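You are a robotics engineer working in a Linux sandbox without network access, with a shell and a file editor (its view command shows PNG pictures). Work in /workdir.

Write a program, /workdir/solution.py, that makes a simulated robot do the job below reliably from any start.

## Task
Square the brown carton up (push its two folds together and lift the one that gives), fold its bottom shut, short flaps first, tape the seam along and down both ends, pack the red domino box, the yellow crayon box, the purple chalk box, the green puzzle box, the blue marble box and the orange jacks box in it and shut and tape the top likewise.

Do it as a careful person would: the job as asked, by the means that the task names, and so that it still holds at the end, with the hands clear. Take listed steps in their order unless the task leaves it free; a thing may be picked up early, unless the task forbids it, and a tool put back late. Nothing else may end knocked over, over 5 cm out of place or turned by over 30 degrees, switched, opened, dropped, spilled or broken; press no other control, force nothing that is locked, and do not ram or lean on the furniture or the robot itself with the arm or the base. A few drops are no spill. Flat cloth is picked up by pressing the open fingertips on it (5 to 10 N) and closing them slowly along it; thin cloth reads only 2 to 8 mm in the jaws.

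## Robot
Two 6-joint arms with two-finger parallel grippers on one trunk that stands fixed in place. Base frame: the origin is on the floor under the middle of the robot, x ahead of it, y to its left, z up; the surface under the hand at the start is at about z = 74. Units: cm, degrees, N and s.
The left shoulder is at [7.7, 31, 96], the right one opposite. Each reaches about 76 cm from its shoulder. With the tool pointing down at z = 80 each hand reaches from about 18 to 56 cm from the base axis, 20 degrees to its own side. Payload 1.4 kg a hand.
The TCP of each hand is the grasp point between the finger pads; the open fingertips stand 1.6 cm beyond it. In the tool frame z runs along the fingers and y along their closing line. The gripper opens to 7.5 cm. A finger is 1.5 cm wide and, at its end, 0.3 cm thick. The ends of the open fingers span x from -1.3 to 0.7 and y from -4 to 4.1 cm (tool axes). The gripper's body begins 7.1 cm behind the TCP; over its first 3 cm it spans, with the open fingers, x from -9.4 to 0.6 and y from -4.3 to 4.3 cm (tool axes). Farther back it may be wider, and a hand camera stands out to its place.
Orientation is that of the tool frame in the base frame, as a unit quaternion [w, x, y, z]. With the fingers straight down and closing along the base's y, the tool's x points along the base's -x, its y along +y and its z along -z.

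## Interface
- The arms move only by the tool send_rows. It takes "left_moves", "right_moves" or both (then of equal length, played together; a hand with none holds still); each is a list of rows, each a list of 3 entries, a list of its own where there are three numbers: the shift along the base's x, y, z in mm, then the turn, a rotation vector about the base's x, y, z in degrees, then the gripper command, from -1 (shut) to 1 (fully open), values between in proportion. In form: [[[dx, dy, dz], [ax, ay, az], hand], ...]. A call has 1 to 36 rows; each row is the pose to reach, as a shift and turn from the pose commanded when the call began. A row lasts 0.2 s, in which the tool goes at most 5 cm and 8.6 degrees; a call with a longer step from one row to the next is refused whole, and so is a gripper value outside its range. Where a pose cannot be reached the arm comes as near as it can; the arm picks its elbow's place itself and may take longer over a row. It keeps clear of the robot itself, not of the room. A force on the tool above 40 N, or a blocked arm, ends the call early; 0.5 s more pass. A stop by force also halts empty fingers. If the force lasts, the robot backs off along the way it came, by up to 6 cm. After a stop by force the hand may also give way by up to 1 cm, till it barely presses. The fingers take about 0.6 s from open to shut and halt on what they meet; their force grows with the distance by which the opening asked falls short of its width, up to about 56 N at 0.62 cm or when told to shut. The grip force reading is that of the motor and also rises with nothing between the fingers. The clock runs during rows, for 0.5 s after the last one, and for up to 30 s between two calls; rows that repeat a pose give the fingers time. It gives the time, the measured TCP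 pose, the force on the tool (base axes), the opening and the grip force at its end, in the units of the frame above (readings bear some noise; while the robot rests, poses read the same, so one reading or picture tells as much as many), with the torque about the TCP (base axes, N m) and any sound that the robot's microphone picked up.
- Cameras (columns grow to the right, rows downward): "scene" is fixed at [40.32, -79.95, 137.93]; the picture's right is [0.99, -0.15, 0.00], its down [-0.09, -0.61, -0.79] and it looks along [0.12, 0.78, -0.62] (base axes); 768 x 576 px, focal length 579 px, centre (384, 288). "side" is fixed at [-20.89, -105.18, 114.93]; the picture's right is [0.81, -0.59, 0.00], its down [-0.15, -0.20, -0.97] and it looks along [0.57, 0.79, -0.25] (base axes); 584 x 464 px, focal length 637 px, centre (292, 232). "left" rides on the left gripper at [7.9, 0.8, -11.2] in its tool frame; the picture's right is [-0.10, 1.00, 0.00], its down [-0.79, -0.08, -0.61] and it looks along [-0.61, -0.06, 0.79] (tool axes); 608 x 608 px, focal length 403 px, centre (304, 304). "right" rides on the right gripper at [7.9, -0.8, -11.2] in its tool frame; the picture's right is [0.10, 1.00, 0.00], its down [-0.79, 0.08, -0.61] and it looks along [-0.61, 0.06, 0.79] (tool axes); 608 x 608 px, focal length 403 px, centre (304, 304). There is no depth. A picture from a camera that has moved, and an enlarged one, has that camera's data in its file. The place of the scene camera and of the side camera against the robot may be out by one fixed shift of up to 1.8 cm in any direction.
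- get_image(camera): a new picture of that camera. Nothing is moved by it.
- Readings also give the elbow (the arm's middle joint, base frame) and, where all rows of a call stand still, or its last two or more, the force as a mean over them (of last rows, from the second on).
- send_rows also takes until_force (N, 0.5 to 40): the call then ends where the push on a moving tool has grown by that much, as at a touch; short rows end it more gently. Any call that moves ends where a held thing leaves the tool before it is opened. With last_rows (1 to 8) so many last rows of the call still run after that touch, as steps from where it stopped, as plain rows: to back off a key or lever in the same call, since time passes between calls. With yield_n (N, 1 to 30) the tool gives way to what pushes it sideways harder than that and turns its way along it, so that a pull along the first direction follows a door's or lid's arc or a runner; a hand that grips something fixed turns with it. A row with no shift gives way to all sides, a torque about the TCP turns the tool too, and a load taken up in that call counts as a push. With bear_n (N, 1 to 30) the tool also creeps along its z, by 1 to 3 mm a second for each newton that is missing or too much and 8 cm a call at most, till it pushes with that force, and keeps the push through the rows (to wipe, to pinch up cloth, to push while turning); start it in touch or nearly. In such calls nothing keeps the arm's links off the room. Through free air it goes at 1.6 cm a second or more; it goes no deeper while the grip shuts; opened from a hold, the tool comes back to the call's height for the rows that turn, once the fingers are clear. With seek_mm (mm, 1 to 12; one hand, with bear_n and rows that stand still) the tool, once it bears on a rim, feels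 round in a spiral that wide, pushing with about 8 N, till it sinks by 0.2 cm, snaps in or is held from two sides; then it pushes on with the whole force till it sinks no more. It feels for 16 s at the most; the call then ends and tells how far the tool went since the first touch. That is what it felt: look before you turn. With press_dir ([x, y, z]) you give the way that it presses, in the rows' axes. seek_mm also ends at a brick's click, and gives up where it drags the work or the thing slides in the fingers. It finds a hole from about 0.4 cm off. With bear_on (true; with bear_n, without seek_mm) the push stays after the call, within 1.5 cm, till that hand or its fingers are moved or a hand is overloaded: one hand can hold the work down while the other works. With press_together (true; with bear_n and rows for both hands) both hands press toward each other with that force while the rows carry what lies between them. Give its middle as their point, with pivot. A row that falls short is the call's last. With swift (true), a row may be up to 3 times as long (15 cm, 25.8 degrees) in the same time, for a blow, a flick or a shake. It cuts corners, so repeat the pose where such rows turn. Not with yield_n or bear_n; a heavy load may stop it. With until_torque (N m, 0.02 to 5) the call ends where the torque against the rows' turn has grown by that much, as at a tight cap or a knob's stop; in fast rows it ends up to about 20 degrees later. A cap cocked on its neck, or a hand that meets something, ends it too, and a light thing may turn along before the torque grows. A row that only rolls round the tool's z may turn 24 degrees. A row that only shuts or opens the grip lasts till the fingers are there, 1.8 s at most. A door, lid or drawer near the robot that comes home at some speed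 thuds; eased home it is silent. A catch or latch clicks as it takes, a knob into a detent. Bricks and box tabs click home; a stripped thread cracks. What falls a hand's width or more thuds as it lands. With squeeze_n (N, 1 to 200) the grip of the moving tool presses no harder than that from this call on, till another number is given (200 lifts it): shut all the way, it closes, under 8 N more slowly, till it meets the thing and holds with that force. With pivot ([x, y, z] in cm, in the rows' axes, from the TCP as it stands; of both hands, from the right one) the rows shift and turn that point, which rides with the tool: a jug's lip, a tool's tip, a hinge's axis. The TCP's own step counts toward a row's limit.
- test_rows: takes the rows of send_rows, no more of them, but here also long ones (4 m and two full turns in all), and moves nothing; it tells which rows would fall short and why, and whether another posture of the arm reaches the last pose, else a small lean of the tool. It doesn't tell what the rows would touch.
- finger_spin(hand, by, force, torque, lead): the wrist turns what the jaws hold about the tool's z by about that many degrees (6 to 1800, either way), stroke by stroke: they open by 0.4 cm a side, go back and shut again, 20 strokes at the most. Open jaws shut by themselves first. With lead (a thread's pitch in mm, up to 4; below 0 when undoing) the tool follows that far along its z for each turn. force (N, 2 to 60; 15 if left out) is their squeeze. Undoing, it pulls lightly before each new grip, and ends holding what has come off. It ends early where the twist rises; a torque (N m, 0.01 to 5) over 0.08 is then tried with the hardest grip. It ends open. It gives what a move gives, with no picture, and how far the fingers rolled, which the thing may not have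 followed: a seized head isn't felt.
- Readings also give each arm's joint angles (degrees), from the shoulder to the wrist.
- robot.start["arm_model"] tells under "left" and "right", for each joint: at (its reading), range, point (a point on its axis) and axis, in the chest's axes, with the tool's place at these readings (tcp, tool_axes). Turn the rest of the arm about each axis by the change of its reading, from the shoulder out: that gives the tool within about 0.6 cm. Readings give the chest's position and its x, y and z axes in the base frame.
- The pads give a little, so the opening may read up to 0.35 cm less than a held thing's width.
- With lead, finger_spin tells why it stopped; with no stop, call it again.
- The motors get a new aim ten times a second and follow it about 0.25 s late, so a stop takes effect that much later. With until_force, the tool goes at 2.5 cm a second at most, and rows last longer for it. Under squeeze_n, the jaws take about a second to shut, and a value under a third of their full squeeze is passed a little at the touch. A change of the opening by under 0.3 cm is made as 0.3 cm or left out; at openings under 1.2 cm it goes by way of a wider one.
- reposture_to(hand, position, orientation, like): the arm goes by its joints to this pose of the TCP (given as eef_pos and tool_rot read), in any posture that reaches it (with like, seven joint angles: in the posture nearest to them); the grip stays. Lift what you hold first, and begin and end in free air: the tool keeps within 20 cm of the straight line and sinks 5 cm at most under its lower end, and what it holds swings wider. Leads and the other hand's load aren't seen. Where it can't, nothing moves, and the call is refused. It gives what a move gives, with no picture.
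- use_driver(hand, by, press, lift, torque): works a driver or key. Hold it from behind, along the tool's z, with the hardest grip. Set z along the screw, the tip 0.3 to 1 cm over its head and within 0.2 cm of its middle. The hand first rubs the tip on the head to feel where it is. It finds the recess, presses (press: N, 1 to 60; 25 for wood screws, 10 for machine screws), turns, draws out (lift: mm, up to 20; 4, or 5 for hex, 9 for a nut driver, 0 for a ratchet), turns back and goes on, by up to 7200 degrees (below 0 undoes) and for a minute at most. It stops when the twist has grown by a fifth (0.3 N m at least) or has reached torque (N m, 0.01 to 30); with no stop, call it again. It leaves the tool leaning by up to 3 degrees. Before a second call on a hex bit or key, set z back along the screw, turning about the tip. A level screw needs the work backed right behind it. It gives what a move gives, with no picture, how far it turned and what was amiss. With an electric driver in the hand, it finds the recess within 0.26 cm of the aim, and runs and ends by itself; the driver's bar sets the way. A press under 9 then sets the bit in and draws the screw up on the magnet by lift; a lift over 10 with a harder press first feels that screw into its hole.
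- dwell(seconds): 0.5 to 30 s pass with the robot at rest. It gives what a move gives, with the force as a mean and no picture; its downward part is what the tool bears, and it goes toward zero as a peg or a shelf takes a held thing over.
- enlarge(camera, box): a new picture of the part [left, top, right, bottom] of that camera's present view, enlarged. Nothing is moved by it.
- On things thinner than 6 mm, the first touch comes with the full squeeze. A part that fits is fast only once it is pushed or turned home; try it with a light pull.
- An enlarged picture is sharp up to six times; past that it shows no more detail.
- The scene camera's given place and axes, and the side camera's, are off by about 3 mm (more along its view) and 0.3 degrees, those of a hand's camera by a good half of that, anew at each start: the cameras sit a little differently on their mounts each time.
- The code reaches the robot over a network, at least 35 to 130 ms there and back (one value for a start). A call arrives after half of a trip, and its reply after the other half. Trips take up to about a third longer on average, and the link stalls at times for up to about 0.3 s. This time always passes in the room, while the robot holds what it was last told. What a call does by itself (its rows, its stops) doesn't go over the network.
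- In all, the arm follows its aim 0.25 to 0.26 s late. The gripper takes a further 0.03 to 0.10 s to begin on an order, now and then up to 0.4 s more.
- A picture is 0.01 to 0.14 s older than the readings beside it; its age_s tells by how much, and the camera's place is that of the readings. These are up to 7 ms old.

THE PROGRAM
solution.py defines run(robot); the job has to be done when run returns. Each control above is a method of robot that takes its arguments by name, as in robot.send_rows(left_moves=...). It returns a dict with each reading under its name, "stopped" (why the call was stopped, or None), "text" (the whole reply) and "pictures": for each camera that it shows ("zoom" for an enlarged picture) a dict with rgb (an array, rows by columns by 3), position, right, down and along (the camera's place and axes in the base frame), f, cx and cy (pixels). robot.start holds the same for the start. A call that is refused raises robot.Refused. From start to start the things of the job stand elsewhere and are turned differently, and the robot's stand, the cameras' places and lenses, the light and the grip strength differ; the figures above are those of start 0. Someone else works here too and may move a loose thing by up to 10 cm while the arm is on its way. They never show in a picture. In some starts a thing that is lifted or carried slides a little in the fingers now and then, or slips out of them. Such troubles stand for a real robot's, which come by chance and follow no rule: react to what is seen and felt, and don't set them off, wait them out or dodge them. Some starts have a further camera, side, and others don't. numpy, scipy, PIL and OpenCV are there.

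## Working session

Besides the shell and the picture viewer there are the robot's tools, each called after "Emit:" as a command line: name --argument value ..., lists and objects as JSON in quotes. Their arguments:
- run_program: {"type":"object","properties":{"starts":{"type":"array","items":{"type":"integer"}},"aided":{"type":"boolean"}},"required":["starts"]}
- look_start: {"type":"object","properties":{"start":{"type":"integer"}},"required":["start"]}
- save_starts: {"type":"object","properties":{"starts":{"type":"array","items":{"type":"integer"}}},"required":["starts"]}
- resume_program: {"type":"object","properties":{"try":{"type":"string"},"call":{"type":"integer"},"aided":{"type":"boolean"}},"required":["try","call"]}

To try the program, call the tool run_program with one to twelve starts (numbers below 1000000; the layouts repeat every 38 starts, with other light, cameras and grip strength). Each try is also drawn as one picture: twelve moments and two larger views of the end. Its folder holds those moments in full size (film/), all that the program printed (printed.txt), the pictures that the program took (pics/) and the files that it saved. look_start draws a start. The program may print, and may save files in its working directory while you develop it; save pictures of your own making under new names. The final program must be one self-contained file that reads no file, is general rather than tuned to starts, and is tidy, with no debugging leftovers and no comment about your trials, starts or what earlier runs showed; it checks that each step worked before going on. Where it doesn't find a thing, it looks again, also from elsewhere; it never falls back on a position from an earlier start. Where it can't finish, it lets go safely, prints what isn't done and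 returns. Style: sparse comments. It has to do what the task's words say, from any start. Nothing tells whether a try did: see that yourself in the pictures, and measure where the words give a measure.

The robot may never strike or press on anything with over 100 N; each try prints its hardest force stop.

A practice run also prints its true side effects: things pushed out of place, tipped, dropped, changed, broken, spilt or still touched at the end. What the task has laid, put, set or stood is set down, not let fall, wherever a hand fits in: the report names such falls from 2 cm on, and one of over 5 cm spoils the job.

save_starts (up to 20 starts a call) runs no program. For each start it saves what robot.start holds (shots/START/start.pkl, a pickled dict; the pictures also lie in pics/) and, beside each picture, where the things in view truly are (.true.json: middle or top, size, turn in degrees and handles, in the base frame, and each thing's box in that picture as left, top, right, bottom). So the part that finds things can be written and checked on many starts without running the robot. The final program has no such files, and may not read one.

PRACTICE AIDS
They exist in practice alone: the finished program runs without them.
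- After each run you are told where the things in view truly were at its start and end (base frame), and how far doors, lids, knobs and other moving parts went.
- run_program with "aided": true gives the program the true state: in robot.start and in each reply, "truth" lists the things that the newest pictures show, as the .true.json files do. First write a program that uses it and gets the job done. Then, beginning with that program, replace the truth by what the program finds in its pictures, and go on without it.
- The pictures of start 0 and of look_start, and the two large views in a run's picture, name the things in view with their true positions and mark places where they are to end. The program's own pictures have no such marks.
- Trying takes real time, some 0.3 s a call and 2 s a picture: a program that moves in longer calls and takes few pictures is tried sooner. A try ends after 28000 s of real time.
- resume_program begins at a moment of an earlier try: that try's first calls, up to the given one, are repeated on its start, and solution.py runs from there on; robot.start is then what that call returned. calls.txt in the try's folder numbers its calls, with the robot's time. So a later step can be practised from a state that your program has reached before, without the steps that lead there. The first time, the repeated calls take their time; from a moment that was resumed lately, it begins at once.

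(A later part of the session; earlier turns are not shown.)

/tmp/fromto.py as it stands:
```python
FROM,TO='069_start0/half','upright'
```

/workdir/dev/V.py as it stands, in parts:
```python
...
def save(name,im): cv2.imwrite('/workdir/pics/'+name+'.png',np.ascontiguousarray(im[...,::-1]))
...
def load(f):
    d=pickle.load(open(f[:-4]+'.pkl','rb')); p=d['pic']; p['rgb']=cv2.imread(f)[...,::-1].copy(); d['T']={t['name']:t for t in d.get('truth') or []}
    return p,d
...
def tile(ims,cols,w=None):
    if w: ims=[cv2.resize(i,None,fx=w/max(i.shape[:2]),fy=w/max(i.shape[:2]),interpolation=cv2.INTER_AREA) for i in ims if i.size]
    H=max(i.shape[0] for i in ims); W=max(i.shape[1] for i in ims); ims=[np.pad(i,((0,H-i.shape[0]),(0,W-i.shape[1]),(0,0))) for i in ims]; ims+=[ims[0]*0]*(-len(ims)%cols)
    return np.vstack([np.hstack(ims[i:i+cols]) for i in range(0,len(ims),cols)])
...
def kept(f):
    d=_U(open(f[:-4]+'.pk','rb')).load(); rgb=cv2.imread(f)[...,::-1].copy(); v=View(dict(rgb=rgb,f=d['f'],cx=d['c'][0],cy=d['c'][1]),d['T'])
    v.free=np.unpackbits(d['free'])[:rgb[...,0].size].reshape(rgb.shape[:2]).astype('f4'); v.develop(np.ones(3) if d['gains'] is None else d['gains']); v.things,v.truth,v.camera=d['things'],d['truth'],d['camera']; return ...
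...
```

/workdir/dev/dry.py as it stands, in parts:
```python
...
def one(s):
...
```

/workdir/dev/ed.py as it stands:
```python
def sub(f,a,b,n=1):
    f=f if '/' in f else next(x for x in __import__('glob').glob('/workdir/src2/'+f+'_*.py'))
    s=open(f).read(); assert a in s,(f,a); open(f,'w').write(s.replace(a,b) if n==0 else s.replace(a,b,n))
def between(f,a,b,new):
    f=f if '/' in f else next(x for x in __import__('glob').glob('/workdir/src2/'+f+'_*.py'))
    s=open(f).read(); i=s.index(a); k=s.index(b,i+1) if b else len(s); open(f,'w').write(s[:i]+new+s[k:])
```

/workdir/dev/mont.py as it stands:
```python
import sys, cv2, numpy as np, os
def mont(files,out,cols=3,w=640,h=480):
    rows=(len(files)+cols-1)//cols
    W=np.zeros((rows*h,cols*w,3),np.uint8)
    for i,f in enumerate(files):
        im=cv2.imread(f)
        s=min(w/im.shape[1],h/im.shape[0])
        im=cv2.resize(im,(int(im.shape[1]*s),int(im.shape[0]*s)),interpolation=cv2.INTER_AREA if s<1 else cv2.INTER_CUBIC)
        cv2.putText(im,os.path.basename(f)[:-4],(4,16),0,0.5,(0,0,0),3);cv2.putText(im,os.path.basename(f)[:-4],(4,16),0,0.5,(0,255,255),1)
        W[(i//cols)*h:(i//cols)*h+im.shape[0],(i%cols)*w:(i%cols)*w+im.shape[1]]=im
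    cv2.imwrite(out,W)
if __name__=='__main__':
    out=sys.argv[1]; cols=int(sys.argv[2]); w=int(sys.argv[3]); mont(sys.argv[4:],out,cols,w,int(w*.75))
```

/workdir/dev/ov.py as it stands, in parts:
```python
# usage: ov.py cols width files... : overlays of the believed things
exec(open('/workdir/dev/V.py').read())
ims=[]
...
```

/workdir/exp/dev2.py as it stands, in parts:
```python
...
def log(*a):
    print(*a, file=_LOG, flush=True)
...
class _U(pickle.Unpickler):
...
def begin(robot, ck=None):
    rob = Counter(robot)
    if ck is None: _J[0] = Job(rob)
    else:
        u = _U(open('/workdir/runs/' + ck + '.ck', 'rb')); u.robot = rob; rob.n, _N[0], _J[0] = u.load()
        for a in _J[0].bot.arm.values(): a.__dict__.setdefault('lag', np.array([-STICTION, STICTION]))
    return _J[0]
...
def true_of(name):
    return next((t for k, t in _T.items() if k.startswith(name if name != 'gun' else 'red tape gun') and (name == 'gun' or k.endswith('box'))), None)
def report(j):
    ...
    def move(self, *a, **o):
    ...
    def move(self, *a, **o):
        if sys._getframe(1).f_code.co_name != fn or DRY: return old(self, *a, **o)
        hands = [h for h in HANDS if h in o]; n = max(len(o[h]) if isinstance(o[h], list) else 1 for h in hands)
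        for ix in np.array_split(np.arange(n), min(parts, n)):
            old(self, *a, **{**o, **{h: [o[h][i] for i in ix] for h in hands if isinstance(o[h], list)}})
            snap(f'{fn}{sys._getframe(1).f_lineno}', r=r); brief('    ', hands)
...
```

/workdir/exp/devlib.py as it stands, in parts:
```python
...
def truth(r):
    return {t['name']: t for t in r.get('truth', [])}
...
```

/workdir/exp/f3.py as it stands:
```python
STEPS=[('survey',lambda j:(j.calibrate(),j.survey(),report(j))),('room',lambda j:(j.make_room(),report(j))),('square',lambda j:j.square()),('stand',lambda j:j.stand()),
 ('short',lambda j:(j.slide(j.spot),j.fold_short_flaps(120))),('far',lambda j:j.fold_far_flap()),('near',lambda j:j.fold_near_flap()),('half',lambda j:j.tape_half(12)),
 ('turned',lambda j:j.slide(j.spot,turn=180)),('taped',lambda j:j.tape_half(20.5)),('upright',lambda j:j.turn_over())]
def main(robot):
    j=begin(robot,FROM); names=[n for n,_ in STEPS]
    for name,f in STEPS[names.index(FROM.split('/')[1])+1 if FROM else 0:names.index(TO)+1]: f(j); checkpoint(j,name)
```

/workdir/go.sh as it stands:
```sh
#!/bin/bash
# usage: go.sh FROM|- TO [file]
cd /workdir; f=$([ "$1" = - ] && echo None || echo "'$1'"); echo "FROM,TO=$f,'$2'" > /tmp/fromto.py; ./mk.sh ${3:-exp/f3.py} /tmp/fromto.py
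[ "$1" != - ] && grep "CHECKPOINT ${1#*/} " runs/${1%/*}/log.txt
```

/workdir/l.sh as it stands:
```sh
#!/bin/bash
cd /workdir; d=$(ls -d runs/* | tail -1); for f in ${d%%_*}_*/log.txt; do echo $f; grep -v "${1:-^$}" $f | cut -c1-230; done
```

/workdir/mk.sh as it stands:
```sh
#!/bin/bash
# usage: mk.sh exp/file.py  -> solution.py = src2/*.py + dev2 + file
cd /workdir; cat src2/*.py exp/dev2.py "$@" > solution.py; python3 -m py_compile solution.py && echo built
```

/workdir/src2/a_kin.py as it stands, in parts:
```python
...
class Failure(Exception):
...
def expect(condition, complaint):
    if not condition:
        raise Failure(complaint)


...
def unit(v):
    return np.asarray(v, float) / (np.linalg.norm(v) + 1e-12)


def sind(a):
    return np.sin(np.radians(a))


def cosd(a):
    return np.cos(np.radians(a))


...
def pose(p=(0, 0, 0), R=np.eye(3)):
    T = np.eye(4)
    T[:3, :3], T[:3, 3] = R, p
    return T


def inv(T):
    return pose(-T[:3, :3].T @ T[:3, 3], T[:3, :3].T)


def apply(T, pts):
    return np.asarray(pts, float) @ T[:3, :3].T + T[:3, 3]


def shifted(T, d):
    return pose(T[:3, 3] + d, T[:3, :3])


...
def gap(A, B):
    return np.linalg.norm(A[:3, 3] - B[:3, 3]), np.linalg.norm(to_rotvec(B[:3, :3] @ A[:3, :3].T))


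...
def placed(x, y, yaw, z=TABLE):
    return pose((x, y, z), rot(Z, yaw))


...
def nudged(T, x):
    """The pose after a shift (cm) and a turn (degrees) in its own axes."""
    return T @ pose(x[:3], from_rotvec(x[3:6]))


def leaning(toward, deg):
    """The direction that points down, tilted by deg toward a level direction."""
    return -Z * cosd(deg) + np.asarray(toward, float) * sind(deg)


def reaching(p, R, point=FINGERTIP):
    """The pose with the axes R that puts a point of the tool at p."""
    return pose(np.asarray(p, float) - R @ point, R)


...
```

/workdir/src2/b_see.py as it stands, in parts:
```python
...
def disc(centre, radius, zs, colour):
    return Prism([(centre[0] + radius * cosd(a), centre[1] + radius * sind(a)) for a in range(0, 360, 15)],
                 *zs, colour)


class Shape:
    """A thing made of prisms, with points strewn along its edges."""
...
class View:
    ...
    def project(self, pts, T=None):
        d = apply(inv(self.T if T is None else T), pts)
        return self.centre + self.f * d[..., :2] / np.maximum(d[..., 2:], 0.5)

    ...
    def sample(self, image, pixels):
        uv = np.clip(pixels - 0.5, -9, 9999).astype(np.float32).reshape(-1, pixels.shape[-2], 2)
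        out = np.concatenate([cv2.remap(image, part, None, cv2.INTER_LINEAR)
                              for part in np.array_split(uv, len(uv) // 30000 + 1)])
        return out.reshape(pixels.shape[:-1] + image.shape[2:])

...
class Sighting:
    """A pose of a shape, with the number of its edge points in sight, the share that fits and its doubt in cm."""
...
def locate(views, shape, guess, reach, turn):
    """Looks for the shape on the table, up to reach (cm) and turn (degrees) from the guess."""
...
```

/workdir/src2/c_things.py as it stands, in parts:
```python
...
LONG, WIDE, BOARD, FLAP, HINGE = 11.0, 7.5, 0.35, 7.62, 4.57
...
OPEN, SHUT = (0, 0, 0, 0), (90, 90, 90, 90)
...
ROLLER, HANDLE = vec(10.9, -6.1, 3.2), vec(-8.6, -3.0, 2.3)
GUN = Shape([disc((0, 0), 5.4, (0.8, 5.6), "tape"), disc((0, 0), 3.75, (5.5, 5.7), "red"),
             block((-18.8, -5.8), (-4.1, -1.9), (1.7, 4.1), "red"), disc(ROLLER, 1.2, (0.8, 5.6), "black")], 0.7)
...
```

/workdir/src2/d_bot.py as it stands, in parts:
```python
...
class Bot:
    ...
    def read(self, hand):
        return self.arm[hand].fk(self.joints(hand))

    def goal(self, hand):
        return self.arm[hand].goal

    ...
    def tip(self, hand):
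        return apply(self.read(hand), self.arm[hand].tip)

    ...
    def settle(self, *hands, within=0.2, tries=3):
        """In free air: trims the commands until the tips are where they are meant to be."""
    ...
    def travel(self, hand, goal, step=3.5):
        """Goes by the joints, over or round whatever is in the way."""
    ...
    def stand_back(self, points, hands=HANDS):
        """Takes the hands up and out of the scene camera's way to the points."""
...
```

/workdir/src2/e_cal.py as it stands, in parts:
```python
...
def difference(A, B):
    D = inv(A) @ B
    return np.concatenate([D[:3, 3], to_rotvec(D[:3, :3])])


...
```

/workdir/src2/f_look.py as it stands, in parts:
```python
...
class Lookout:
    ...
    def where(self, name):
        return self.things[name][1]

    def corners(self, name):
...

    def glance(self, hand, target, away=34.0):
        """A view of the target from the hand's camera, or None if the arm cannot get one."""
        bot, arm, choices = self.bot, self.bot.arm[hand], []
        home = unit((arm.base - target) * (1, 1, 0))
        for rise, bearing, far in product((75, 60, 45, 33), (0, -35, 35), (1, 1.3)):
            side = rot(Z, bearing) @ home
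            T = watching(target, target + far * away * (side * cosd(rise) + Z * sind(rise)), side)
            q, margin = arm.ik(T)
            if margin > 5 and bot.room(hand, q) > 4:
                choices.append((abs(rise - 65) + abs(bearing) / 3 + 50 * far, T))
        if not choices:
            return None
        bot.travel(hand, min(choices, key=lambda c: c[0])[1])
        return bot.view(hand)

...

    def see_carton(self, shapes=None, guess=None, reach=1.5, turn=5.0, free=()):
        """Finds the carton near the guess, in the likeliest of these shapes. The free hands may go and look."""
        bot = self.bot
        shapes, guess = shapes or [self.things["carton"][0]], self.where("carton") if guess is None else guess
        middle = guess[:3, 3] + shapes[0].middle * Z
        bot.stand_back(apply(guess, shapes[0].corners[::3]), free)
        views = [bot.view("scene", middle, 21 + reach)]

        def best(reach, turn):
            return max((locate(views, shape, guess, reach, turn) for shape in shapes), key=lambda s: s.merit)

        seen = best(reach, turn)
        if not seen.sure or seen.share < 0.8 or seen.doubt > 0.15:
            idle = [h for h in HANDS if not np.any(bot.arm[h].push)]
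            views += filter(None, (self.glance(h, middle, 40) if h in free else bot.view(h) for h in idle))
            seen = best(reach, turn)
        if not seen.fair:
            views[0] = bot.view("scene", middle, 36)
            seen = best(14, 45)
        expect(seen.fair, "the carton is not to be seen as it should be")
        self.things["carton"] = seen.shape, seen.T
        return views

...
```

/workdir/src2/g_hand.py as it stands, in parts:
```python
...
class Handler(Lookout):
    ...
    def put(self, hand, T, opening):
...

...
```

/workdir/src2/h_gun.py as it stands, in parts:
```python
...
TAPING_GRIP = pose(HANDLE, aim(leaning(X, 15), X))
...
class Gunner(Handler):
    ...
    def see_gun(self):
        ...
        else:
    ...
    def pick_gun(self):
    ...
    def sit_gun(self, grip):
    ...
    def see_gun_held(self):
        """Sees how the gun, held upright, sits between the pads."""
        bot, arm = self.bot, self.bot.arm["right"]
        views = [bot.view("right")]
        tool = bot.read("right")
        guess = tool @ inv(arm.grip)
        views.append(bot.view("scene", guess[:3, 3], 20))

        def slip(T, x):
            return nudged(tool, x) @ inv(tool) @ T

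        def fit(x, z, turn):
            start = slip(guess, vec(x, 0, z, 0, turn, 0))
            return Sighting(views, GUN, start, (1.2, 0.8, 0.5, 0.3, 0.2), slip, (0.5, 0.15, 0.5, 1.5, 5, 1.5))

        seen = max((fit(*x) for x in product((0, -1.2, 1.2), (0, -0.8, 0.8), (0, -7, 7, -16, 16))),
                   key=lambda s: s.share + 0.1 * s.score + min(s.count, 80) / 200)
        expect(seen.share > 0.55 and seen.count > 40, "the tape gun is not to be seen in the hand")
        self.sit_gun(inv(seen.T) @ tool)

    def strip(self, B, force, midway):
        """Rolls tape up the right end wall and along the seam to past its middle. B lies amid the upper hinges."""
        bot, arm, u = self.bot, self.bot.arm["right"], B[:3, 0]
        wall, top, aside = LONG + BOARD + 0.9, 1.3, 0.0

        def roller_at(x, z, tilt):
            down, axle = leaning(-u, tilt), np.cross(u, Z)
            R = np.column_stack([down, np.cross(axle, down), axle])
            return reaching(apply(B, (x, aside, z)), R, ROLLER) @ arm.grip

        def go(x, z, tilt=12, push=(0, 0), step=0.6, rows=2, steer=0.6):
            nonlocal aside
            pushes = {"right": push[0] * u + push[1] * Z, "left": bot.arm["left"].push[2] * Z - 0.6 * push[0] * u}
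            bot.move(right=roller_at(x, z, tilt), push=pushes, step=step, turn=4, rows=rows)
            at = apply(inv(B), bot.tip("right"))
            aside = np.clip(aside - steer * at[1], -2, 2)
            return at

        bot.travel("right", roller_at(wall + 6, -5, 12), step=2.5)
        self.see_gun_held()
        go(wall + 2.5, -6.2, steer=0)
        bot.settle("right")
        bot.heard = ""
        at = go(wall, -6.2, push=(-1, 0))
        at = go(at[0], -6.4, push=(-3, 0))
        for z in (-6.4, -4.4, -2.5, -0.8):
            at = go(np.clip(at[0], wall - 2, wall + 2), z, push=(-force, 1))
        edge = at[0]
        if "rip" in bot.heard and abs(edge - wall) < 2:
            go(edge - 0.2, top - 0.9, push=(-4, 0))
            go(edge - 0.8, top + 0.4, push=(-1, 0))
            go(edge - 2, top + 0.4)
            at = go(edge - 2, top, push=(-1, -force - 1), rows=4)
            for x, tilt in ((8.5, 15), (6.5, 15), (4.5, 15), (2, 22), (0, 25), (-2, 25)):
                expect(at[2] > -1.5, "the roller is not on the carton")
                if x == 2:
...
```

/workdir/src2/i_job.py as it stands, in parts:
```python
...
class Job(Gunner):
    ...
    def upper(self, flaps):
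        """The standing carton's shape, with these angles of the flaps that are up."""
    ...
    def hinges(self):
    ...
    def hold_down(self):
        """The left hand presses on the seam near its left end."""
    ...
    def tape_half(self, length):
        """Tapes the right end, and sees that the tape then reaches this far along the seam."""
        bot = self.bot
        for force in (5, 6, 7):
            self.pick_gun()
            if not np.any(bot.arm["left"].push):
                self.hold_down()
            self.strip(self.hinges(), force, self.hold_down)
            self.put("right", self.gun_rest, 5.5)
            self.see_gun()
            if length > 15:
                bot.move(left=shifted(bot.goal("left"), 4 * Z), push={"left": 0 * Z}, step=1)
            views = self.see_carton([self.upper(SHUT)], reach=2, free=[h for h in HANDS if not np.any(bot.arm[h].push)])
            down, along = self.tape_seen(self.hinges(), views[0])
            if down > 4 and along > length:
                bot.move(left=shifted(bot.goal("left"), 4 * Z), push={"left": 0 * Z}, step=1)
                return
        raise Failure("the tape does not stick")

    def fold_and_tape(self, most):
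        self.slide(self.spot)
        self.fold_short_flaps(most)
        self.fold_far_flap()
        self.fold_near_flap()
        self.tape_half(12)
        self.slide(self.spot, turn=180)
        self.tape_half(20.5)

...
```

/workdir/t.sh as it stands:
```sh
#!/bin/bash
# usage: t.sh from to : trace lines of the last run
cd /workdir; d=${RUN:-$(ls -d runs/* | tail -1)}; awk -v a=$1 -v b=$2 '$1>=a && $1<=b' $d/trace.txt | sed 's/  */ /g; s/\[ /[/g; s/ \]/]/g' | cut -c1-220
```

```bash
cd /workdir; python3 - <<'E'
import pickle,numpy as np
for s in range(38):
    P=pickle.load(open(f'/workdir/shots/{s}/start.pkl','rb'))['pictures']; p=P['scene']
    print(s,np.round(p['position']).astype(int).tolist(),round(p['f']),'side' in P,end=' | ')
E
```

```text
0 [40, -80, 138] 579 True | 1 [28, -70, 146] 626 True | 2 [-13, 89, 221] 791 True | 3 [30, -74, 138] 693 True | 4 [10, 50, 164] 791 True | 5 [2, -68, 141] 736 True | 6 [17, 58, 162] 563 True | 7 [27, 59, 162] 776 True | 8 [33, -81, 136] 589 True | 9 [49, -78, 136] 663 True | 10 [77, 60, 138] 627 True | 11 [20, -72, 144] 754 True | 12 [-2, -140, 187] 791 True | 13 [49, 75, 162] 748 True | 14 [18, -68, 139] 602 True | 15 [-3, -95, 162] 791 True | 16 [12, -74, 148] 656 True | 17 [34, -76, 139] 596 True | 18 [31, -78, 138] 602 True | 19 [66, 68, 159] 760 True | 20 [10, 47, 169] 755 True | 21 [23, -54, 153] 623 True | 22 [17, -65, 147] 563 True | 23 [15, -66, 145] 660 True | 24 [36, -48, 160] 553 True | 25 [11, 52, 163] 568 True | 26 [23, 57, 160] 789 True | 27 [66, 77, 144] 732 True | 28 [24, 59, 168] 786 True | 29 [10, -60, 157] 598 True | 30 [25, -60, 146] 646 True | 31 [53, -33, 154] 632 True | 32 [-4, 104, 217] 791 True | 33 [4, 30, 167] 791 True | 34 [2, -68, 131] 729 True | 35 [16, 52, 162] 540 True | 36 [10, 38, 165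] 530 True | 37 [29, -77, 147] 637 True | 
```

Emit:
resume_program --try "069_start0" --call 352 --aided true

```text
start 0: the program ran to its end; ended at 548 s after 10 calls; force stops 0; side effects: post carton front bottom is still touched; picture: runs/070_start0/film.png
truly, at the start (base frame, cm): brown carton middle [49.4, -17.4, 74.2], turned -98.0 degrees; red domino box middle [37.5, 9.6, 75.7], turned -49.0 degrees; brown carton inside top [45.4, -16.8, 81.8], turned -98.0 degrees; yellow crayon box middle [51.6, 4.5, 75.1], turned -126.0 degrees; purple chalk box middle [56.7, 30.0, 75.3], turned 27.0 degrees; green puzzle box middle [37.5, 21.0, 75.8], turned -34.0 degrees; blue marble box middle [53.7, 18.2, 75.8], turned -5.0 degrees; orange jacks box middle [64.0, 5.9, 75.5], turned -16.0 degrees; brown carton left bottom flap middle [41.9, -12.7, 74.8], turned to 0.0 degrees (shut 90.0, open 0.0); brown carton front bottom flap middle [41.1, -16.2, 74.2], turned to 0.0 degrees (shut 90.0, open 0.0); brown carton left wall middle [49.9, -13.9, 74.8], turned to 2.0 degrees (shut 90.0, open 0.0); brown carton back bottom flap middle [38.9, -31.0, 75.1], turned to 0.0 degrees (shut 90.0, open 0.0); brown carton right bottom flap middle [38.8, -34.5, 74.4], turned to -0.0 degrees (shut 90.0, open 0.0); brown carton back wall middle [47.2, -32.2, 75.1], turned to 178.0 degrees (shut 90.0, open 0.0); brown carton left top flap middle [57.8, -15.0, 74.8], turned to 0.0 degrees (shut 90.0, open 0.0); pink gift tray middle [50.0, 62.8, 76.5], turned -90.0 degrees
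truly, at the end (base frame, cm): brown carton middle [36.0, -5.2, 86.1], turned -95.0 degrees; red domino box middle [37.8, 10.8, 75.7], turned -42.0 degrees; brown carton inside top [43.6, -5.9, 90.1], turned -95.0 degrees; yellow crayon box middle [42.1, 32.0, 75.1], turned 162.0 degrees; purple chalk box middle [56.7, 30.0, 75.3], turned 27.0 degrees; green puzzle box middle [37.5, 21.0, 75.8], turned -34.0 degrees; blue marble box middle [53.7, 18.1, 75.8], turned -5.0 degrees; orange jacks box middle [64.0, 5.9, 75.5], turned -16.0 degrees; brown carton left bottom flap middle [44.1, 1.2, 90.3], turned to 89.7 degrees (shut 90.0, open 0.0); brown carton left wall middle [44.6, 5.0, 86.1], turned to 87.6 degrees (shut 90.0, open 0.0); brown carton front bottom flap middle [39.8, -5.6, 90.7], turned to 90.0 degrees (shut 90.0, open 0.0); brown carton back bottom flap middle [47.4, -6.8, 90.7], turned to 89.7 degrees (shut 90.0, open 0.0); brown carton right wall middle [42.7, -17.3, 86.1], turned to 87.6 degrees (shut 90.0, open 0.0); brown carton back wall middle [51.3, -7.1, 86.1], turned to 92.4 degrees (shut 90.0, open 0.0); brown carton left top flap middle [44.6, 4.9, 78.2], turned to 1.2 degrees (shut 90.0, open 0.0); brown carton right bottom flap middle [43.2, -13.5, 90.3], turned to 89.7 degrees (shut 90.0, open 0.0)
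truly, parts that move: brown carton left bottom flap turns from 90 (shut) to 0 (open) degrees: 0 at the start, 0 to 90 on the way, 89.7 at the end; brown carton front bottom flap turns from 90 (shut) to 0 (open) degrees: 0 at the start, 0 to 90.3 on the way, 90 at the end; brown carton left wall turns from 90 (shut) to 0 (open) degrees: 2 at the start, 2 to 87.6 on the way, 87.6 at the end; brown carton back bottom flap turns from 90 (shut) to 0 (open) degrees: 0 at the start, 0 to 90.3 on the way, 89.7 at the end; brown carton right bottom flap turns from 90 (shut) to 0 (open) degrees: -0 at the start, -0 to 90 on the way, 89.7 at the end; brown carton back wall turns from 90 (shut) to 0 (open) degrees: 178 at the start, 92.4 to 178 on the way, 92.4 at the end; brown carton left top flap turns from 90 (shut) to 0 (open) degrees: 0 at the start, 0 to 1.2 on the way, 1.2 at the end; brown carton right wall turns from 90 (shut) to 0 (open) degrees: 87.4 at the start, 87.4 to 87.6 on the way, 87.6 at the end
```

```bash
cd /workdir; ./l.sh
```

```text
runs/070_start0/log.txt
  !! FAIL approach:1347>see_carton:1058 the carton is not to be seen as it should be
ABORT Failure('the carton is not to be seen as it should be') [('main', 2125), ('<lambda>', 2122), ('slide', 1461), ('<genexpr>', 1461), ('clamp', 1429), ('approach', 1347), ('_seen', 2056), ('see_carton', 1058), ('expect', 41)]
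  TRUE abort [36.0, -5.2, 86.1] yaw -95.0 tilt 90 wall 87.6 bbf=90 fbf=90 lbf=90 rbf=90
```

```bash
cd /workdir; ./t.sh 0 999; ls runs/070_start0/film | head -20; python3 dev/mont.py pics/a.png 4 480 $(ls runs/070_start0/film/*.png | head -12)
```

```text
353 clamp:1428>jaws:751 l [32.1 -0.5 105.6] e[0.1 0.2 0.2] r0 w0.0 r [28.1 -19.4 105.2] e[0.7 0.2 -0.2] r2 w0.0
354 approach:1345>travel:805 l [42.3 1.2 90.7] e[0. 0.1 0.3] r0 w0.0
355 approach:1345>travel:805 r [43. -27.1 89.9] e[-0.2 0.2 -0.6] r1 w0.0
00_460s.png
01_460s.png
02_486s.png
03_486s.png
04_486s.png
05_512s.png
06_512s.png
07_540s.png
08_540s.png
09_540s.png
10_548s.png
11_548s.png
```

View /workdir/pics/a.png

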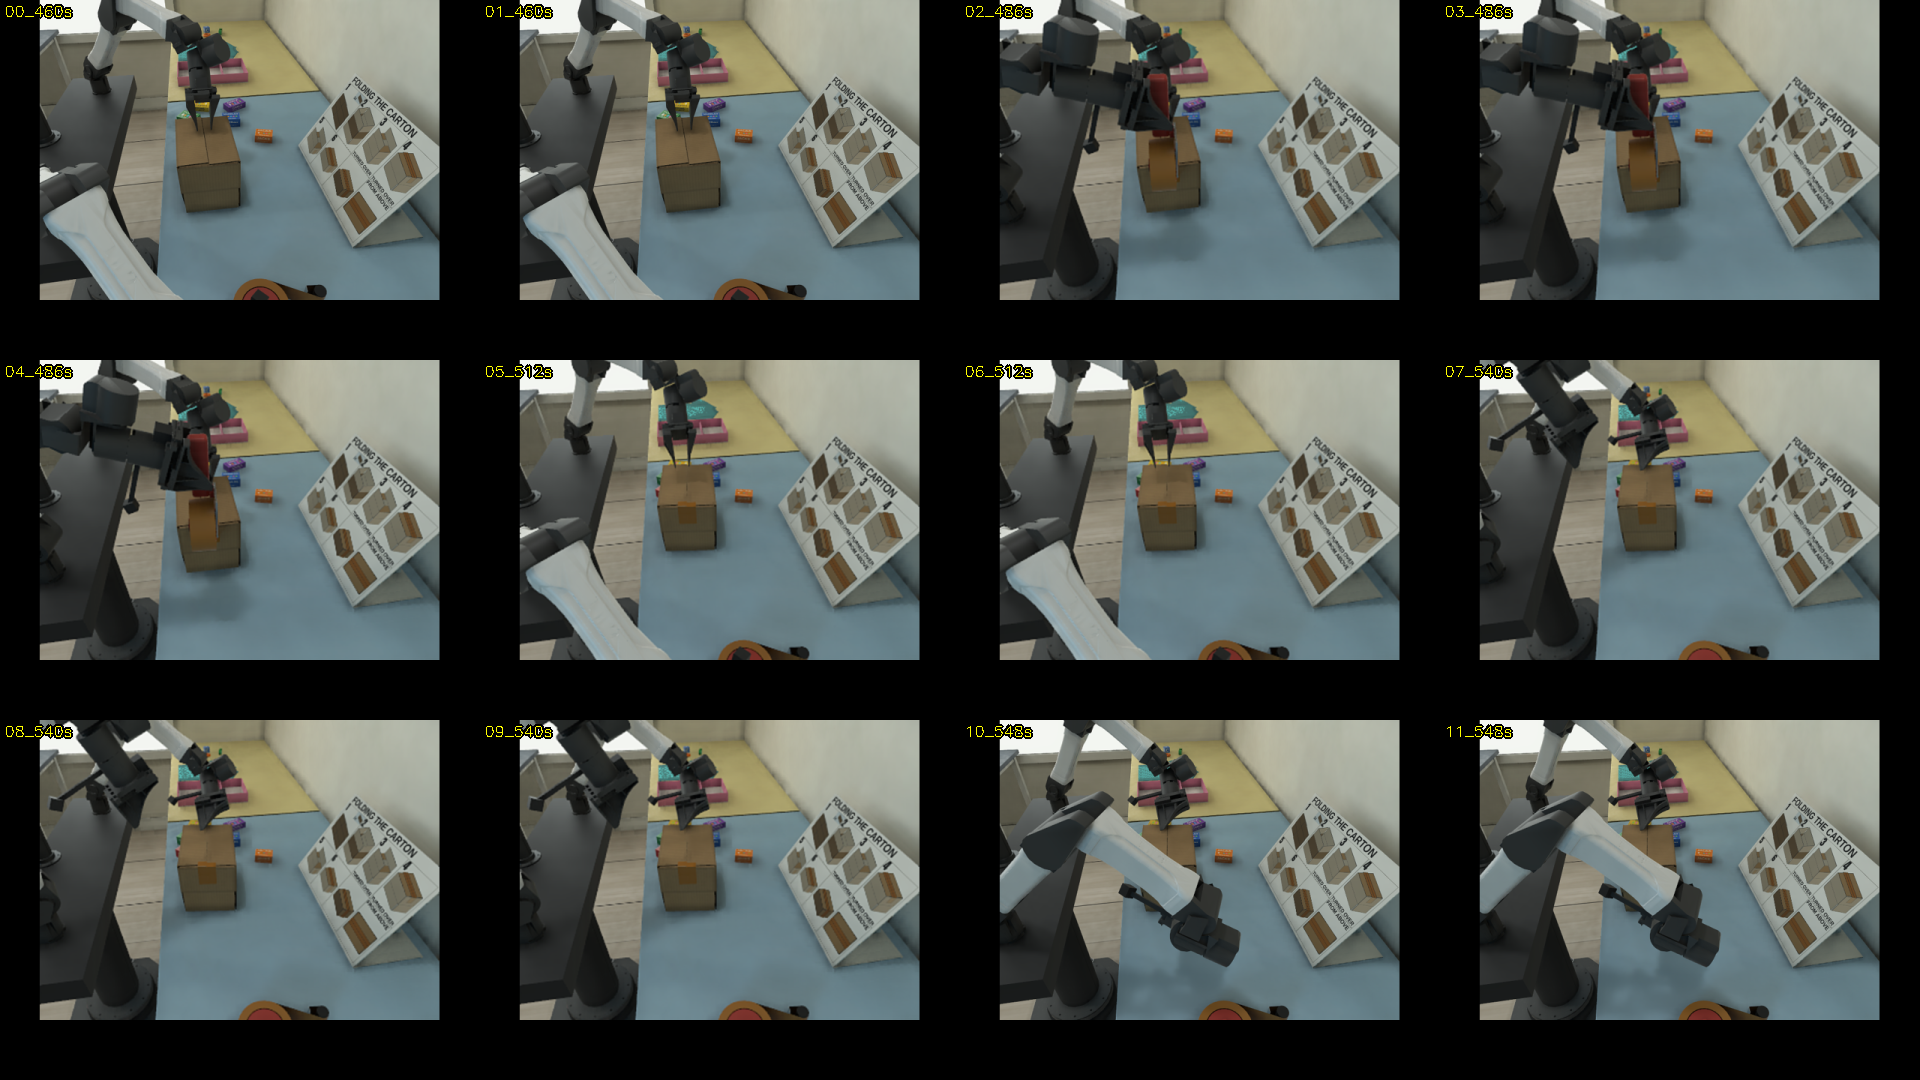

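```bash
cd /workdir; cat > /tmp/a.py <<'E'
exec(open('/workdir/dev/V.py').read())
G=np.array([[-0.003, 0.039, -0.999, 46.866], [0.214, -0.976, -0.038, -38.837], [-0.977, -0.214, -0.005, 93.893], [0.0, 0.0, 0.0, 1.0]])
l,_,r=np.linalg.svd(G[:3,:3]); G[:3,:3]=l@r
vs=[kept(f) for f in sorted(glob.glob('/workdir/runs/069_start0/s05[78]*.png'))]
tool=G@TAPING_GRIP
def slip(T,x): return nudged(tool,x)@inv(tool)@T
s=Sighting(vs,GUN,G,(1.2,.8,.5,.3,.2),slip,(.5,.15,.5,1.5,5,1.5))
cases=[(vs[1],s.T)]
fs=glob.glob('/workdir/runs/06[59]_start0/*see_gun*png')+glob.glob('/workdir/runs/059_start[04]/*see_gun*png')+glob.glob('/workdir/runs/059_start[04]/*glance*right*png')[:4]
ROLL=Shape(GUN.parts[:1]+GUN.parts[2:],.3)
for f in fs:
    v=kept(f); t=v.truth.get('red tape gun')
    if not t: continue
    T=placed(*t['centre'][:2],t['yaw'])@pose((4,.8,0)); s=locate([v],ROLL,T,1,4); print(f[14:],s.share,s.count,difference(T,s.T)); cases.append((v,s.T))
ims=[]
for v,T in cases[:8]:
    # top view of the plane z=5.6
    g=np.stack(np.meshgrid(np.arange(-9,6.5,.035),np.arange(6.5,-6.5,-.035),[5.6]),-1)[:,:,0]
    im=(v.sample(v.rgb,v.project(apply(T,g)))*255).astype('u1').copy()
    for r in (3.75,5.4):
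        for a in range(0,360,6): cv2.circle(im,(int((r*cosd(a)+9)/.035),int((6.5-r*sind(a))/.035)),1,(0,255,0),-1)
    cv2.putText(im,str(apply(inv(T),v.T[:3,3]).round(0)),(5,20),0,.6,(255,255,255),2); ims.append(im)
save('a',tile(ims,4))
E
python3 /tmp/a.py
```

```text
065_start0/s059_see_gun_right.png 0.9565217391304348 253 [-0.37  0.13  0.    0.    0.   -0.89]
069_start0/s061_see_gun_right.png 0.8778280542986425 221 [-0.34  0.25  0.    0.    0.   -0.88]
059_start4/s029_see_gun_right.png 0.8228346456692913 254 [-0.65  0.46  0.    0.    0.   -0.18]
059_start0/s026_see_gun_right.png 0.6733067729083665 251 [ 0.43  0.24  0.    0.    0.   -0.46]
```

View /workdir/pics/a.png

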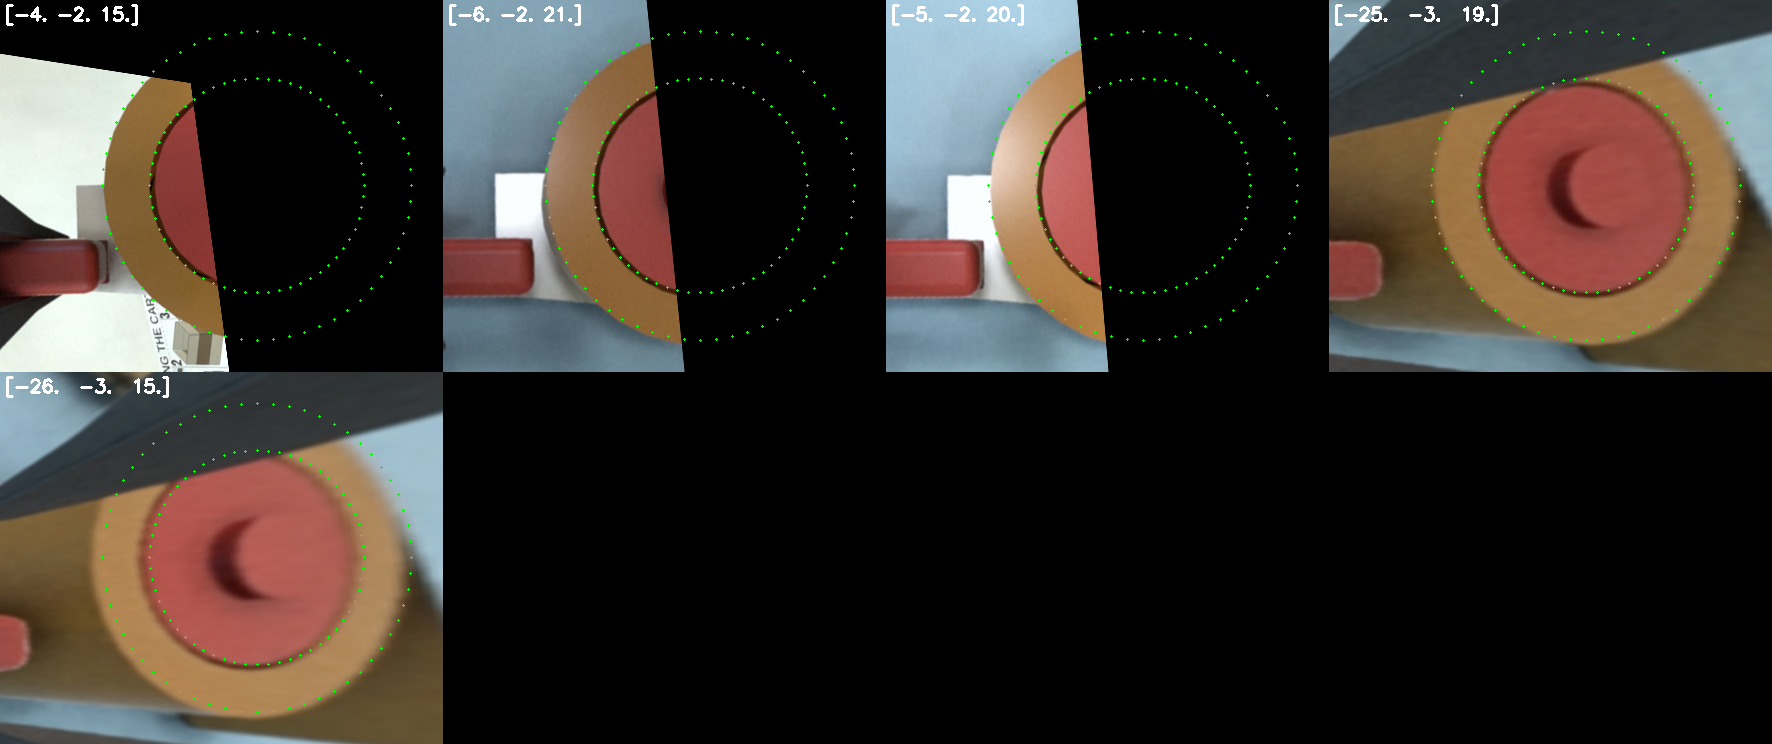

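```bash
cd /workdir; python3 - <<'E'
exec(open('dev/ed.py').read())
sub('c','disc((0, 0), 3.75, (5.5, 5.7), "red")','disc((0, 0), 3.65, (5.5, 5.65), "red")')
between('h','        seen = max((fit(*x)',None,'''        seen = max((fit(*x) for x in product((0, -1.2, 1.2), (0, -0.8, 0.8), (0, -7, 7, -16, 16))),
                   key=lambda s: s.share + min(s.count, 80) / 200 - 0.01 * gap(s.T, guess)[1])
        expect(seen.share > 0.5 and seen.count > 25, "the tape gun is not to be seen in the hand")
        self.sit_gun(inv(seen.T) @ tool)

    def strip(self, B, force, midway):
        """Rolls tape up the right end wall and along the seam to past its middle. B lies amid the upper hinges."""
        bot, arm, u = self.bot, self.bot.arm["right"], B[:3, 0]
        wall, top, aside = LONG + BOARD + 0.9, 1.3, 0.0

        def roller_at(x, z, tilt):
            down, axle = leaning(-u, tilt), np.cross(u, Z)
            R = np.column_stack([down, np.cross(axle, down), axle])
            return reaching(apply(B, (x, aside, z)), R, ROLLER) @ arm.grip

        def go(x, z, tilt=12, push=(0, 0), step=0.6, rows=2, steer=0.6):
            nonlocal aside
            pushes = {"right": push[0] * u + push[1] * Z, "left": bot.arm["left"].push[2] * Z - 0.6 * push[0] * u}
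            bot.move(right=roller_at(x, z, tilt), push=pushes, step=step, turn=4, rows=rows)
            at = apply(inv(B), bot.tip("right"))
            aside = np.clip(aside - steer * at[1], -2, 2)
            return at

        def up_the_wall():
            go(wall + 2.5, -6.2, step=1.5, steer=0)
            bot.settle("right")
            bot.heard = ""
            at = go(wall, -6.2, push=(-1, 0))
            for z, share in ((-6.4, 0.6), (-6.4, 1), (-4.4, 1), (-2.5, 1), (-0.8, 1)):
                at = go(np.clip(at[0], wall - 2, wall + 2), z, push=(-share * force, share))
            expect(abs(at[0] - wall) < 2, "the roller is not on the carton's wall")
            return at[0]

        bot.travel("right", roller_at(wall + 6, -5, 12), step=2.5)
        self.see_gun_held()
        for shift in (0, 1.5, -3):
            B, aside = B @ pose(shift * Y), 0.0
            edge = up_the_wall()
            if "rip" in bot.heard:
                go(edge - 0.1, top - 0.9, push=(-3.5, 0))
                go(edge - 0.2, top + 1.1, push=(-0.5, 0))
                go(edge - 2.1, top + 0.9)
                at = go(edge - 2.1, top, push=(-1, -force - 1), rows=5)
                for x, tilt in ((8.5, 15), (6.5, 15), (4.5, 15), (2, 22), (0, 25), (-2, 25)):
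                    expect(at[2] > -1.5, "the roller is not on the carton")
                    if x == 2:
                        midway()
                    at = go(x, np.clip(at[2], top - 1, top + 1), tilt, push=(-1.5, -force - 2))
                go(at[0], at[2], 30, steer=0, rows=4)
                go(at[0], at[2] + 4, 35, steer=0, step=1)
                go(8, 10, 30, step=2, steer=0)
                break
            go(edge, -1, steer=0)
            go(edge + 2.5, -1, steer=0, step=1)
        go(19, 7, 20, step=2, steer=0)
        self.see_gun_held()

    def tape_seen(self, B, views):
        """How far tape runs from the top's right edge: down the end wall, and along the seam."""
        runs = []
        for way, normal, length in ((-Z, X, 7), (-X, Z, 21.5)):
            steps = np.arange(0.8, length, 0.5)
            line = apply(B, (LONG + BOARD) * X + steps[:, None, None] * way + np.outer((-4.5, -1.1, 1.1, 4.5), Y))
            taped = np.zeros(len(steps), bool)
            for view in views:
                if unit(apply(inv(B), view.T[:3, 3]) - LONG * X) @ normal > 0.15:
                    pixels = view.project(line)
                    tint = np.log(view.sample(view.rgb, pixels) + 0.01) @ (1, 0, -1)
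                    card = np.where(view.sample(view.free, pixels[:, ::3]) > 0.99, tint[:, ::3], 9).min(1)
                    middle = np.where(view.sample(view.free, pixels[:, 1:3]) > 0.99, tint[:, 1:3], 0).max(1)
                    taped |= (middle > card + 0.2) & (card > 0.1)
            bare = ~(taped[:-1] | taped[1:])
            runs.append(steps[np.append(bare, True).argmax()])
        return runs
''')
between('i','        for force in (5, 6, 7):','    def fold_and_tape','''        for force in (5, 6, 7):
            if not self.held:
                self.pick_gun()
            if not np.any(bot.arm["left"].push):
                self.hold_down()
            self.strip(self.hinges(), force, self.hold_down)
            self.put("right", self.gun_rest, 5.5)
            self.see_gun()
            if length > 15:
                self.let_up()
            B = self.hinges()
            close = self.glance("right", apply(B, (6, 0, -2)), 30, B[:3, 0] - 0.4 * X)
            views = self.see_carton([self.upper(SHUT)], reach=2, views=[close] if close else [])
            down, along = self.tape_seen(self.hinges(), views)
            if down > 4 and along > length:
                return self.let_up()
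        raise Failure("the tape does not stick")

    def let_up(self):
        if np.any(self.bot.arm["left"].push):
            self.bot.move(left=shifted(self.bot.goal("left"), 4 * Z), push={"left": 0 * Z}, step=1)
            self.bot.stand_back(self.corners("carton")[::3], ["left"])

''')
sub('f','''    def glance(self, hand, target, away=34.0):
        """A view of the target from the hand's camera, or None if the arm cannot get one."""
        bot, arm, choices = self.bot, self.bot.arm[hand], []
        home = unit((arm.base - target) * (1, 1, 0))
''','''    def glance(self, hand, target, away=34.0, side=None):
        """A view of the target from the hand's camera, or None if the arm cannot get one."""
        bot, arm, choices = self.bot, self.bot.arm[hand], []
        home, steep = (unit((arm.base - target) * (1, 1, 0)), 65) if side is None else (unit(side), 45)
''')
sub('f','abs(rise - 65)','abs(rise - steep)')
sub('f','def see_carton(self, shapes=None, guess=None, reach=1.5, turn=5.0, free=()):','def see_carton(self, shapes=None, guess=None, reach=1.5, turn=5.0, free=(), views=()):')
sub('f','views = [bot.view("scene", middle, 21 + reach)]','views = [bot.view("scene", middle, 21 + reach), *views]')
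sub('/workdir/exp/f3.py',"('half',","('gun',lambda j:j.pick_gun()),('half',")
sub('/workdir/exp/f3.py',"j=begin(robot,FROM);","j=begin(robot,FROM)\n    if FROM=='066_start0/gun': j.sit_gun(TAPING_GRIP)\n   ")
E
./go.sh 066_start0/gun upright; cat dev/dry.py
```

```text
built
CHECKPOINT gun call 300 t 460.3 real 98
"""Dry run with a toy renderer. usage: dry.py start[,start...] [-v] [-f (skip calibration)]"""
import sys, os, pickle, runpy, numpy as np, glob, json, cv2, colorsys, time
from scipy.spatial.transform import Rotation as Ro
os.environ['OMP_NUM_THREADS']='1'; cv2.setNumThreads(1)
def one(s):
    os.makedirs(f'/tmp/dry/{s}',exist_ok=True); os.chdir(f'/tmp/dry/{s}'); open('log.txt','w').close()
    G={'__name__':'solution'}; exec(compile(open('/workdir/solution.py').read(),'/workdir/solution.py','exec'),G); g=type('g',(),G); G['DRY']=True
    pose,placed,apply,inv=G['pose'],G['placed'],G['apply'],G['inv']; log=G['log']
    W=pickle.load(open('/workdir/dev/worlds.pkl','rb'))[s]
    world={k:({'carton':G['FLAT'],'gun':G['GUN'],'sign':G['SIGN']}.get(k) or G['toy'](k,G['TOYS'][k]),T) for k,T in W.items() if k!='table'}
    table=G['Shape']([G['block']((0,70),(-62,62),(-2,0),'table')],50),W['table']
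    def rgb(c):
        if c in ('black','white'): return np.full(3,.1 if c=='black' else .8)
        h,_,lo,hi=G['COLOURS'][c]; return np.array(colorsys.hsv_to_rgb(h%360/360,(lo+min(hi,.95))/2,.65))
    def render(p,T,f,c):
        H,Wd=p['rgb'].shape[:2]; im=np.full((H,Wd,3),(110,100,92),'u1'); faces=[]; j=G['_J'][0]
        things={**(j.things if hasattr(j,'gun_home') else world),**SHOWN,**{n:(sh,j.bot.goal(h)@inv(j.bot.arm[h].grip)) for h,(n,sh) in j.held.items()}}
        for name,(sh,U) in [('table',table),*things.items()]:
            for part in sh.parts:
                P=apply(inv(T)@U,part.corners); n=len(P)//2
                for k,idx in enumerate([[i,(i+1)%n,n+(i+1)%n,n+i] for i in range(n)]+[list(range(n)),list(range(n,2*n))]):
                    nw=U[:3,:3]@part.normals[k]; Q=P[idx]
                    if (T[:3,:3].T@nw)@Q[0]<0:
                        C=[]
                        for a,b in zip(Q,np.roll(Q,-1,0)):
                            if a[2]>1: C.append(a)
                            if (a[2]>1)!=(b[2]>1): C.append(a+(b-a)*(1-a[2])/(b[2]-a[2]))
                        if len(C)>2: C=np.array(C); faces.append((1e5 if name=='table' else np.linalg.norm(Q.mean(0))-3*apply(U,part.corners[idx])[:,2].mean()*(sh is G['FLAT'] or name=='gun'),c+f*C[:,:2]/C[:,2:]-.5,rgb(part.colour)*(.8+.2*nw[2]+.13*nw[0]+.06*nw[1])))
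        for _,uv,col in sorted(faces,key=lambda t:-t[0]): cv2.fillConvexPoly(im,(uv*16).round().astype('i4'),(col*255).tolist(),cv2.LINE_AA,4)
        return dict(rgb=im,position=T[:3,3],right=T[:3,0],down=T[:3,1],along=T[:3,2],f=f,cx=c[0],cy=c[1])
    SHOWN={}
    class Mock:
        class Refused(Exception): pass
        def __init__(self): self.start=pickle.load(open(f'/workdir/shots/{s}/start.pkl','rb')); self.pics=self.start['pictures']; self.rows=self.calls=self.shots=0; self.M={}
        def rep(self):
            b=G['_J'][0].bot; r=dict(b.last,stopped=None,text=''); r.pop('pictures',None); self.calls+=1
            for h in G['HANDS']:
                a=b.arm[h]; T=a.nominal.fk(a.ik(a.goal)[0]); x,y,z,w=Ro.from_matrix(T[:3,:3]).as_quat(); r[h+'_eef_pos']=list(T[:3,3]); r[h+'_tool_rot']=[w,x,y,z]; r[h+'_gripper_width']=max(a.opening,getattr(G['_J'][0],'_w',{}).get(h,0))
            return r
        def send_rows(self,**k):
            for key in ('left_moves','right_moves'):
                if key in k:
                    R=k[key]; assert 1<=len(R)<=36; P=np.array([[0,0,0]]+[r[0] for r in R]); assert np.linalg.norm(np.diff(P,axis=0),axis=1).max()<=50
            self.rows+=len(R); return self.rep()
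        def dwell(self,**k): return self.rep()
        def get_image(self,camera):
            p=self.pics[camera]; T=G['camera_pose'](p); self.shots+=1
            if camera in G['HANDS']:
                b=G['_J'][0].bot; old,b.last=b.last,self.start; M=inv(b.reported(camera))@T; b.last=old; T=b.reported(camera)@M
            return {'pictures':{camera:render(p,T,p['f'],np.array([p['cx'],p['cy']]))}}
        def enlarge(self,camera,box):
            p=self.pics[camera]; H,Wd=p['rgb'].shape[:2]; assert 0<=box[0]<box[2]<=Wd and 0<=box[1]<box[3]<=H,box; k=Wd/(box[2]-box[0]); self.shots+=1
            return {'pictures':{'zoom':render(p,G['camera_pose'](p),p['f']*k,(np.array([p['cx'],p['cy']])-box[:2])*k)}}
    see=G['Lookout'].see_carton
    def seeing(self,shapes=None,guess=None,*a,**k):
        SHOWN['carton']=((shapes or [self.things['carton'][0]])[0],self.where('carton') if guess is None else guess); r=see(self,shapes,guess,*a,**k); self.things['carton']=SHOWN.pop('carton'); return r
    G['Lookout'].see_carton=seeing
    def sleeve(self,*a): return self.things['carton'][0].wall
    G['Job'].see_sleeve=sleeve
    take=G['Handler'].take
    def taking(self,hand,name,plan,squeeze,width,weight):
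        self._w={hand:width}; take(self,hand,name,plan,squeeze,width,weight); log('  took',hand,name,G['show'](self.bot.goal(hand)@inv(self.bot.arm[hand].grip)))
    G['Handler'].take=taking
    rel=G['Handler'].release
    def releasing(self,hand,T,*a): rel(self,hand,T,*a); self._w={}; log('  put',G['show'](T))
    G['Handler'].release=releasing
    hard=G['expect']
    def soft(c,msg):
        if not c and any(w in msg for w in ('reach','room','way','place','get a')): hard(c,msg)
    G['expect']=soft
    if '-f' in sys.argv:
        def cal(self):
            self.things.update(carton=world['carton'],sign=world['sign']); self.bot.stand_back(G['BENCH']); self.table_views=[self.glance('left',np.array([40.,5,74]),45)]
        G['Lookout'].calibrate=cal
        class S:
            def __init__(self,views,shape,T,*a,**k): self.shape,self.T,self.sure,self.merit,self.share,self.count,self.score,self.doubt=shape,T,True,1,1,99,1,0
        loc=G['locate']; G['locate']=lambda views,shape,T,*a,**k: S(views,shape,T) if hasattr(G['_J'][0],'gun_home') else loc(views,shape,T,*a,**k)
    cmd=G['Arm'].command; LEAD={}
    def command(self,T,push):
        U=cmd(self,T,push)
        if np.any(push): k=G['origin'](('play','move','press','settle','command')); LEAD[k]=max(LEAD.get(k,0),G['gap'](T,U)[0])
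        return U
    G['Arm'].command=command
    play=G['Bot'].play; EASE={}; eased=G['Linkage'].eased; last=[0]
    def easing(self,T,*a,**k):
        U=eased(self,T,*a,**k)
        if sys._getframe(2).f_code.co_name=='move' or sys._getframe(1).f_code.co_name=='move': last[0]=max(last[0],G['gap'](T,U)[1])
        return U
    G['Linkage'].eased=easing
    def playing(self,poses,push=None,**o):
        k=G['origin'](('play','move','press','settle','travel','playing')).split('>')[-1]
        if last[0]>4: EASE[k]=max(EASE.get(k,0),round(last[0]))
        last[0]=0; play(self,poses,push,**o)
        for h in poses:
            a=self.arm[h]; r=self.room(h,a.ik(a.goal)[0],but=('table','carton',*getattr(G['_J'][0],'_but',()))+(() if k.split(':')[0] not in ('take','put','release','draw_near','set_in') else tuple(self.obstacles)))
            if r<0: log('  !! ROOM',k,h,round(r,1))
    G['Bot'].play=playing
    m=Mock(); t0=time.time(); G['run'](m); L=open('log.txt').readlines(); seen=set(); out=''
    for l in L:
        if ('-v' in sys.argv or '!!' in l or 'ABORT' in l) and l[:34] not in seen: out+=l[:250]; seen.add(l[:34])
    return f'{s}: {time.time()-t0:.0f}s calls {m.calls} rows {m.rows} pics {m.shots} '+(str({k:round(v,1) for k,v in LEAD.items() if v>9}) if '-l' in sys.argv else '')+(str({k:v for k,v in EASE.items() if v>12}) if '-e' in sys.argv else '')+'\n'+out
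if __name__=='__main__':
    from multiprocessing import Pool
    S=range(38) if sys.argv[1]=='all' else [int(a) for a in sys.argv[1].split(',')]
    for o in Pool(2,maxtasksperchild=1).imap(one,S):
        if sys.argv[1]!='all' or o.count('\n')>1 or '{\'' in o: print(o,end='',flush=True)
```

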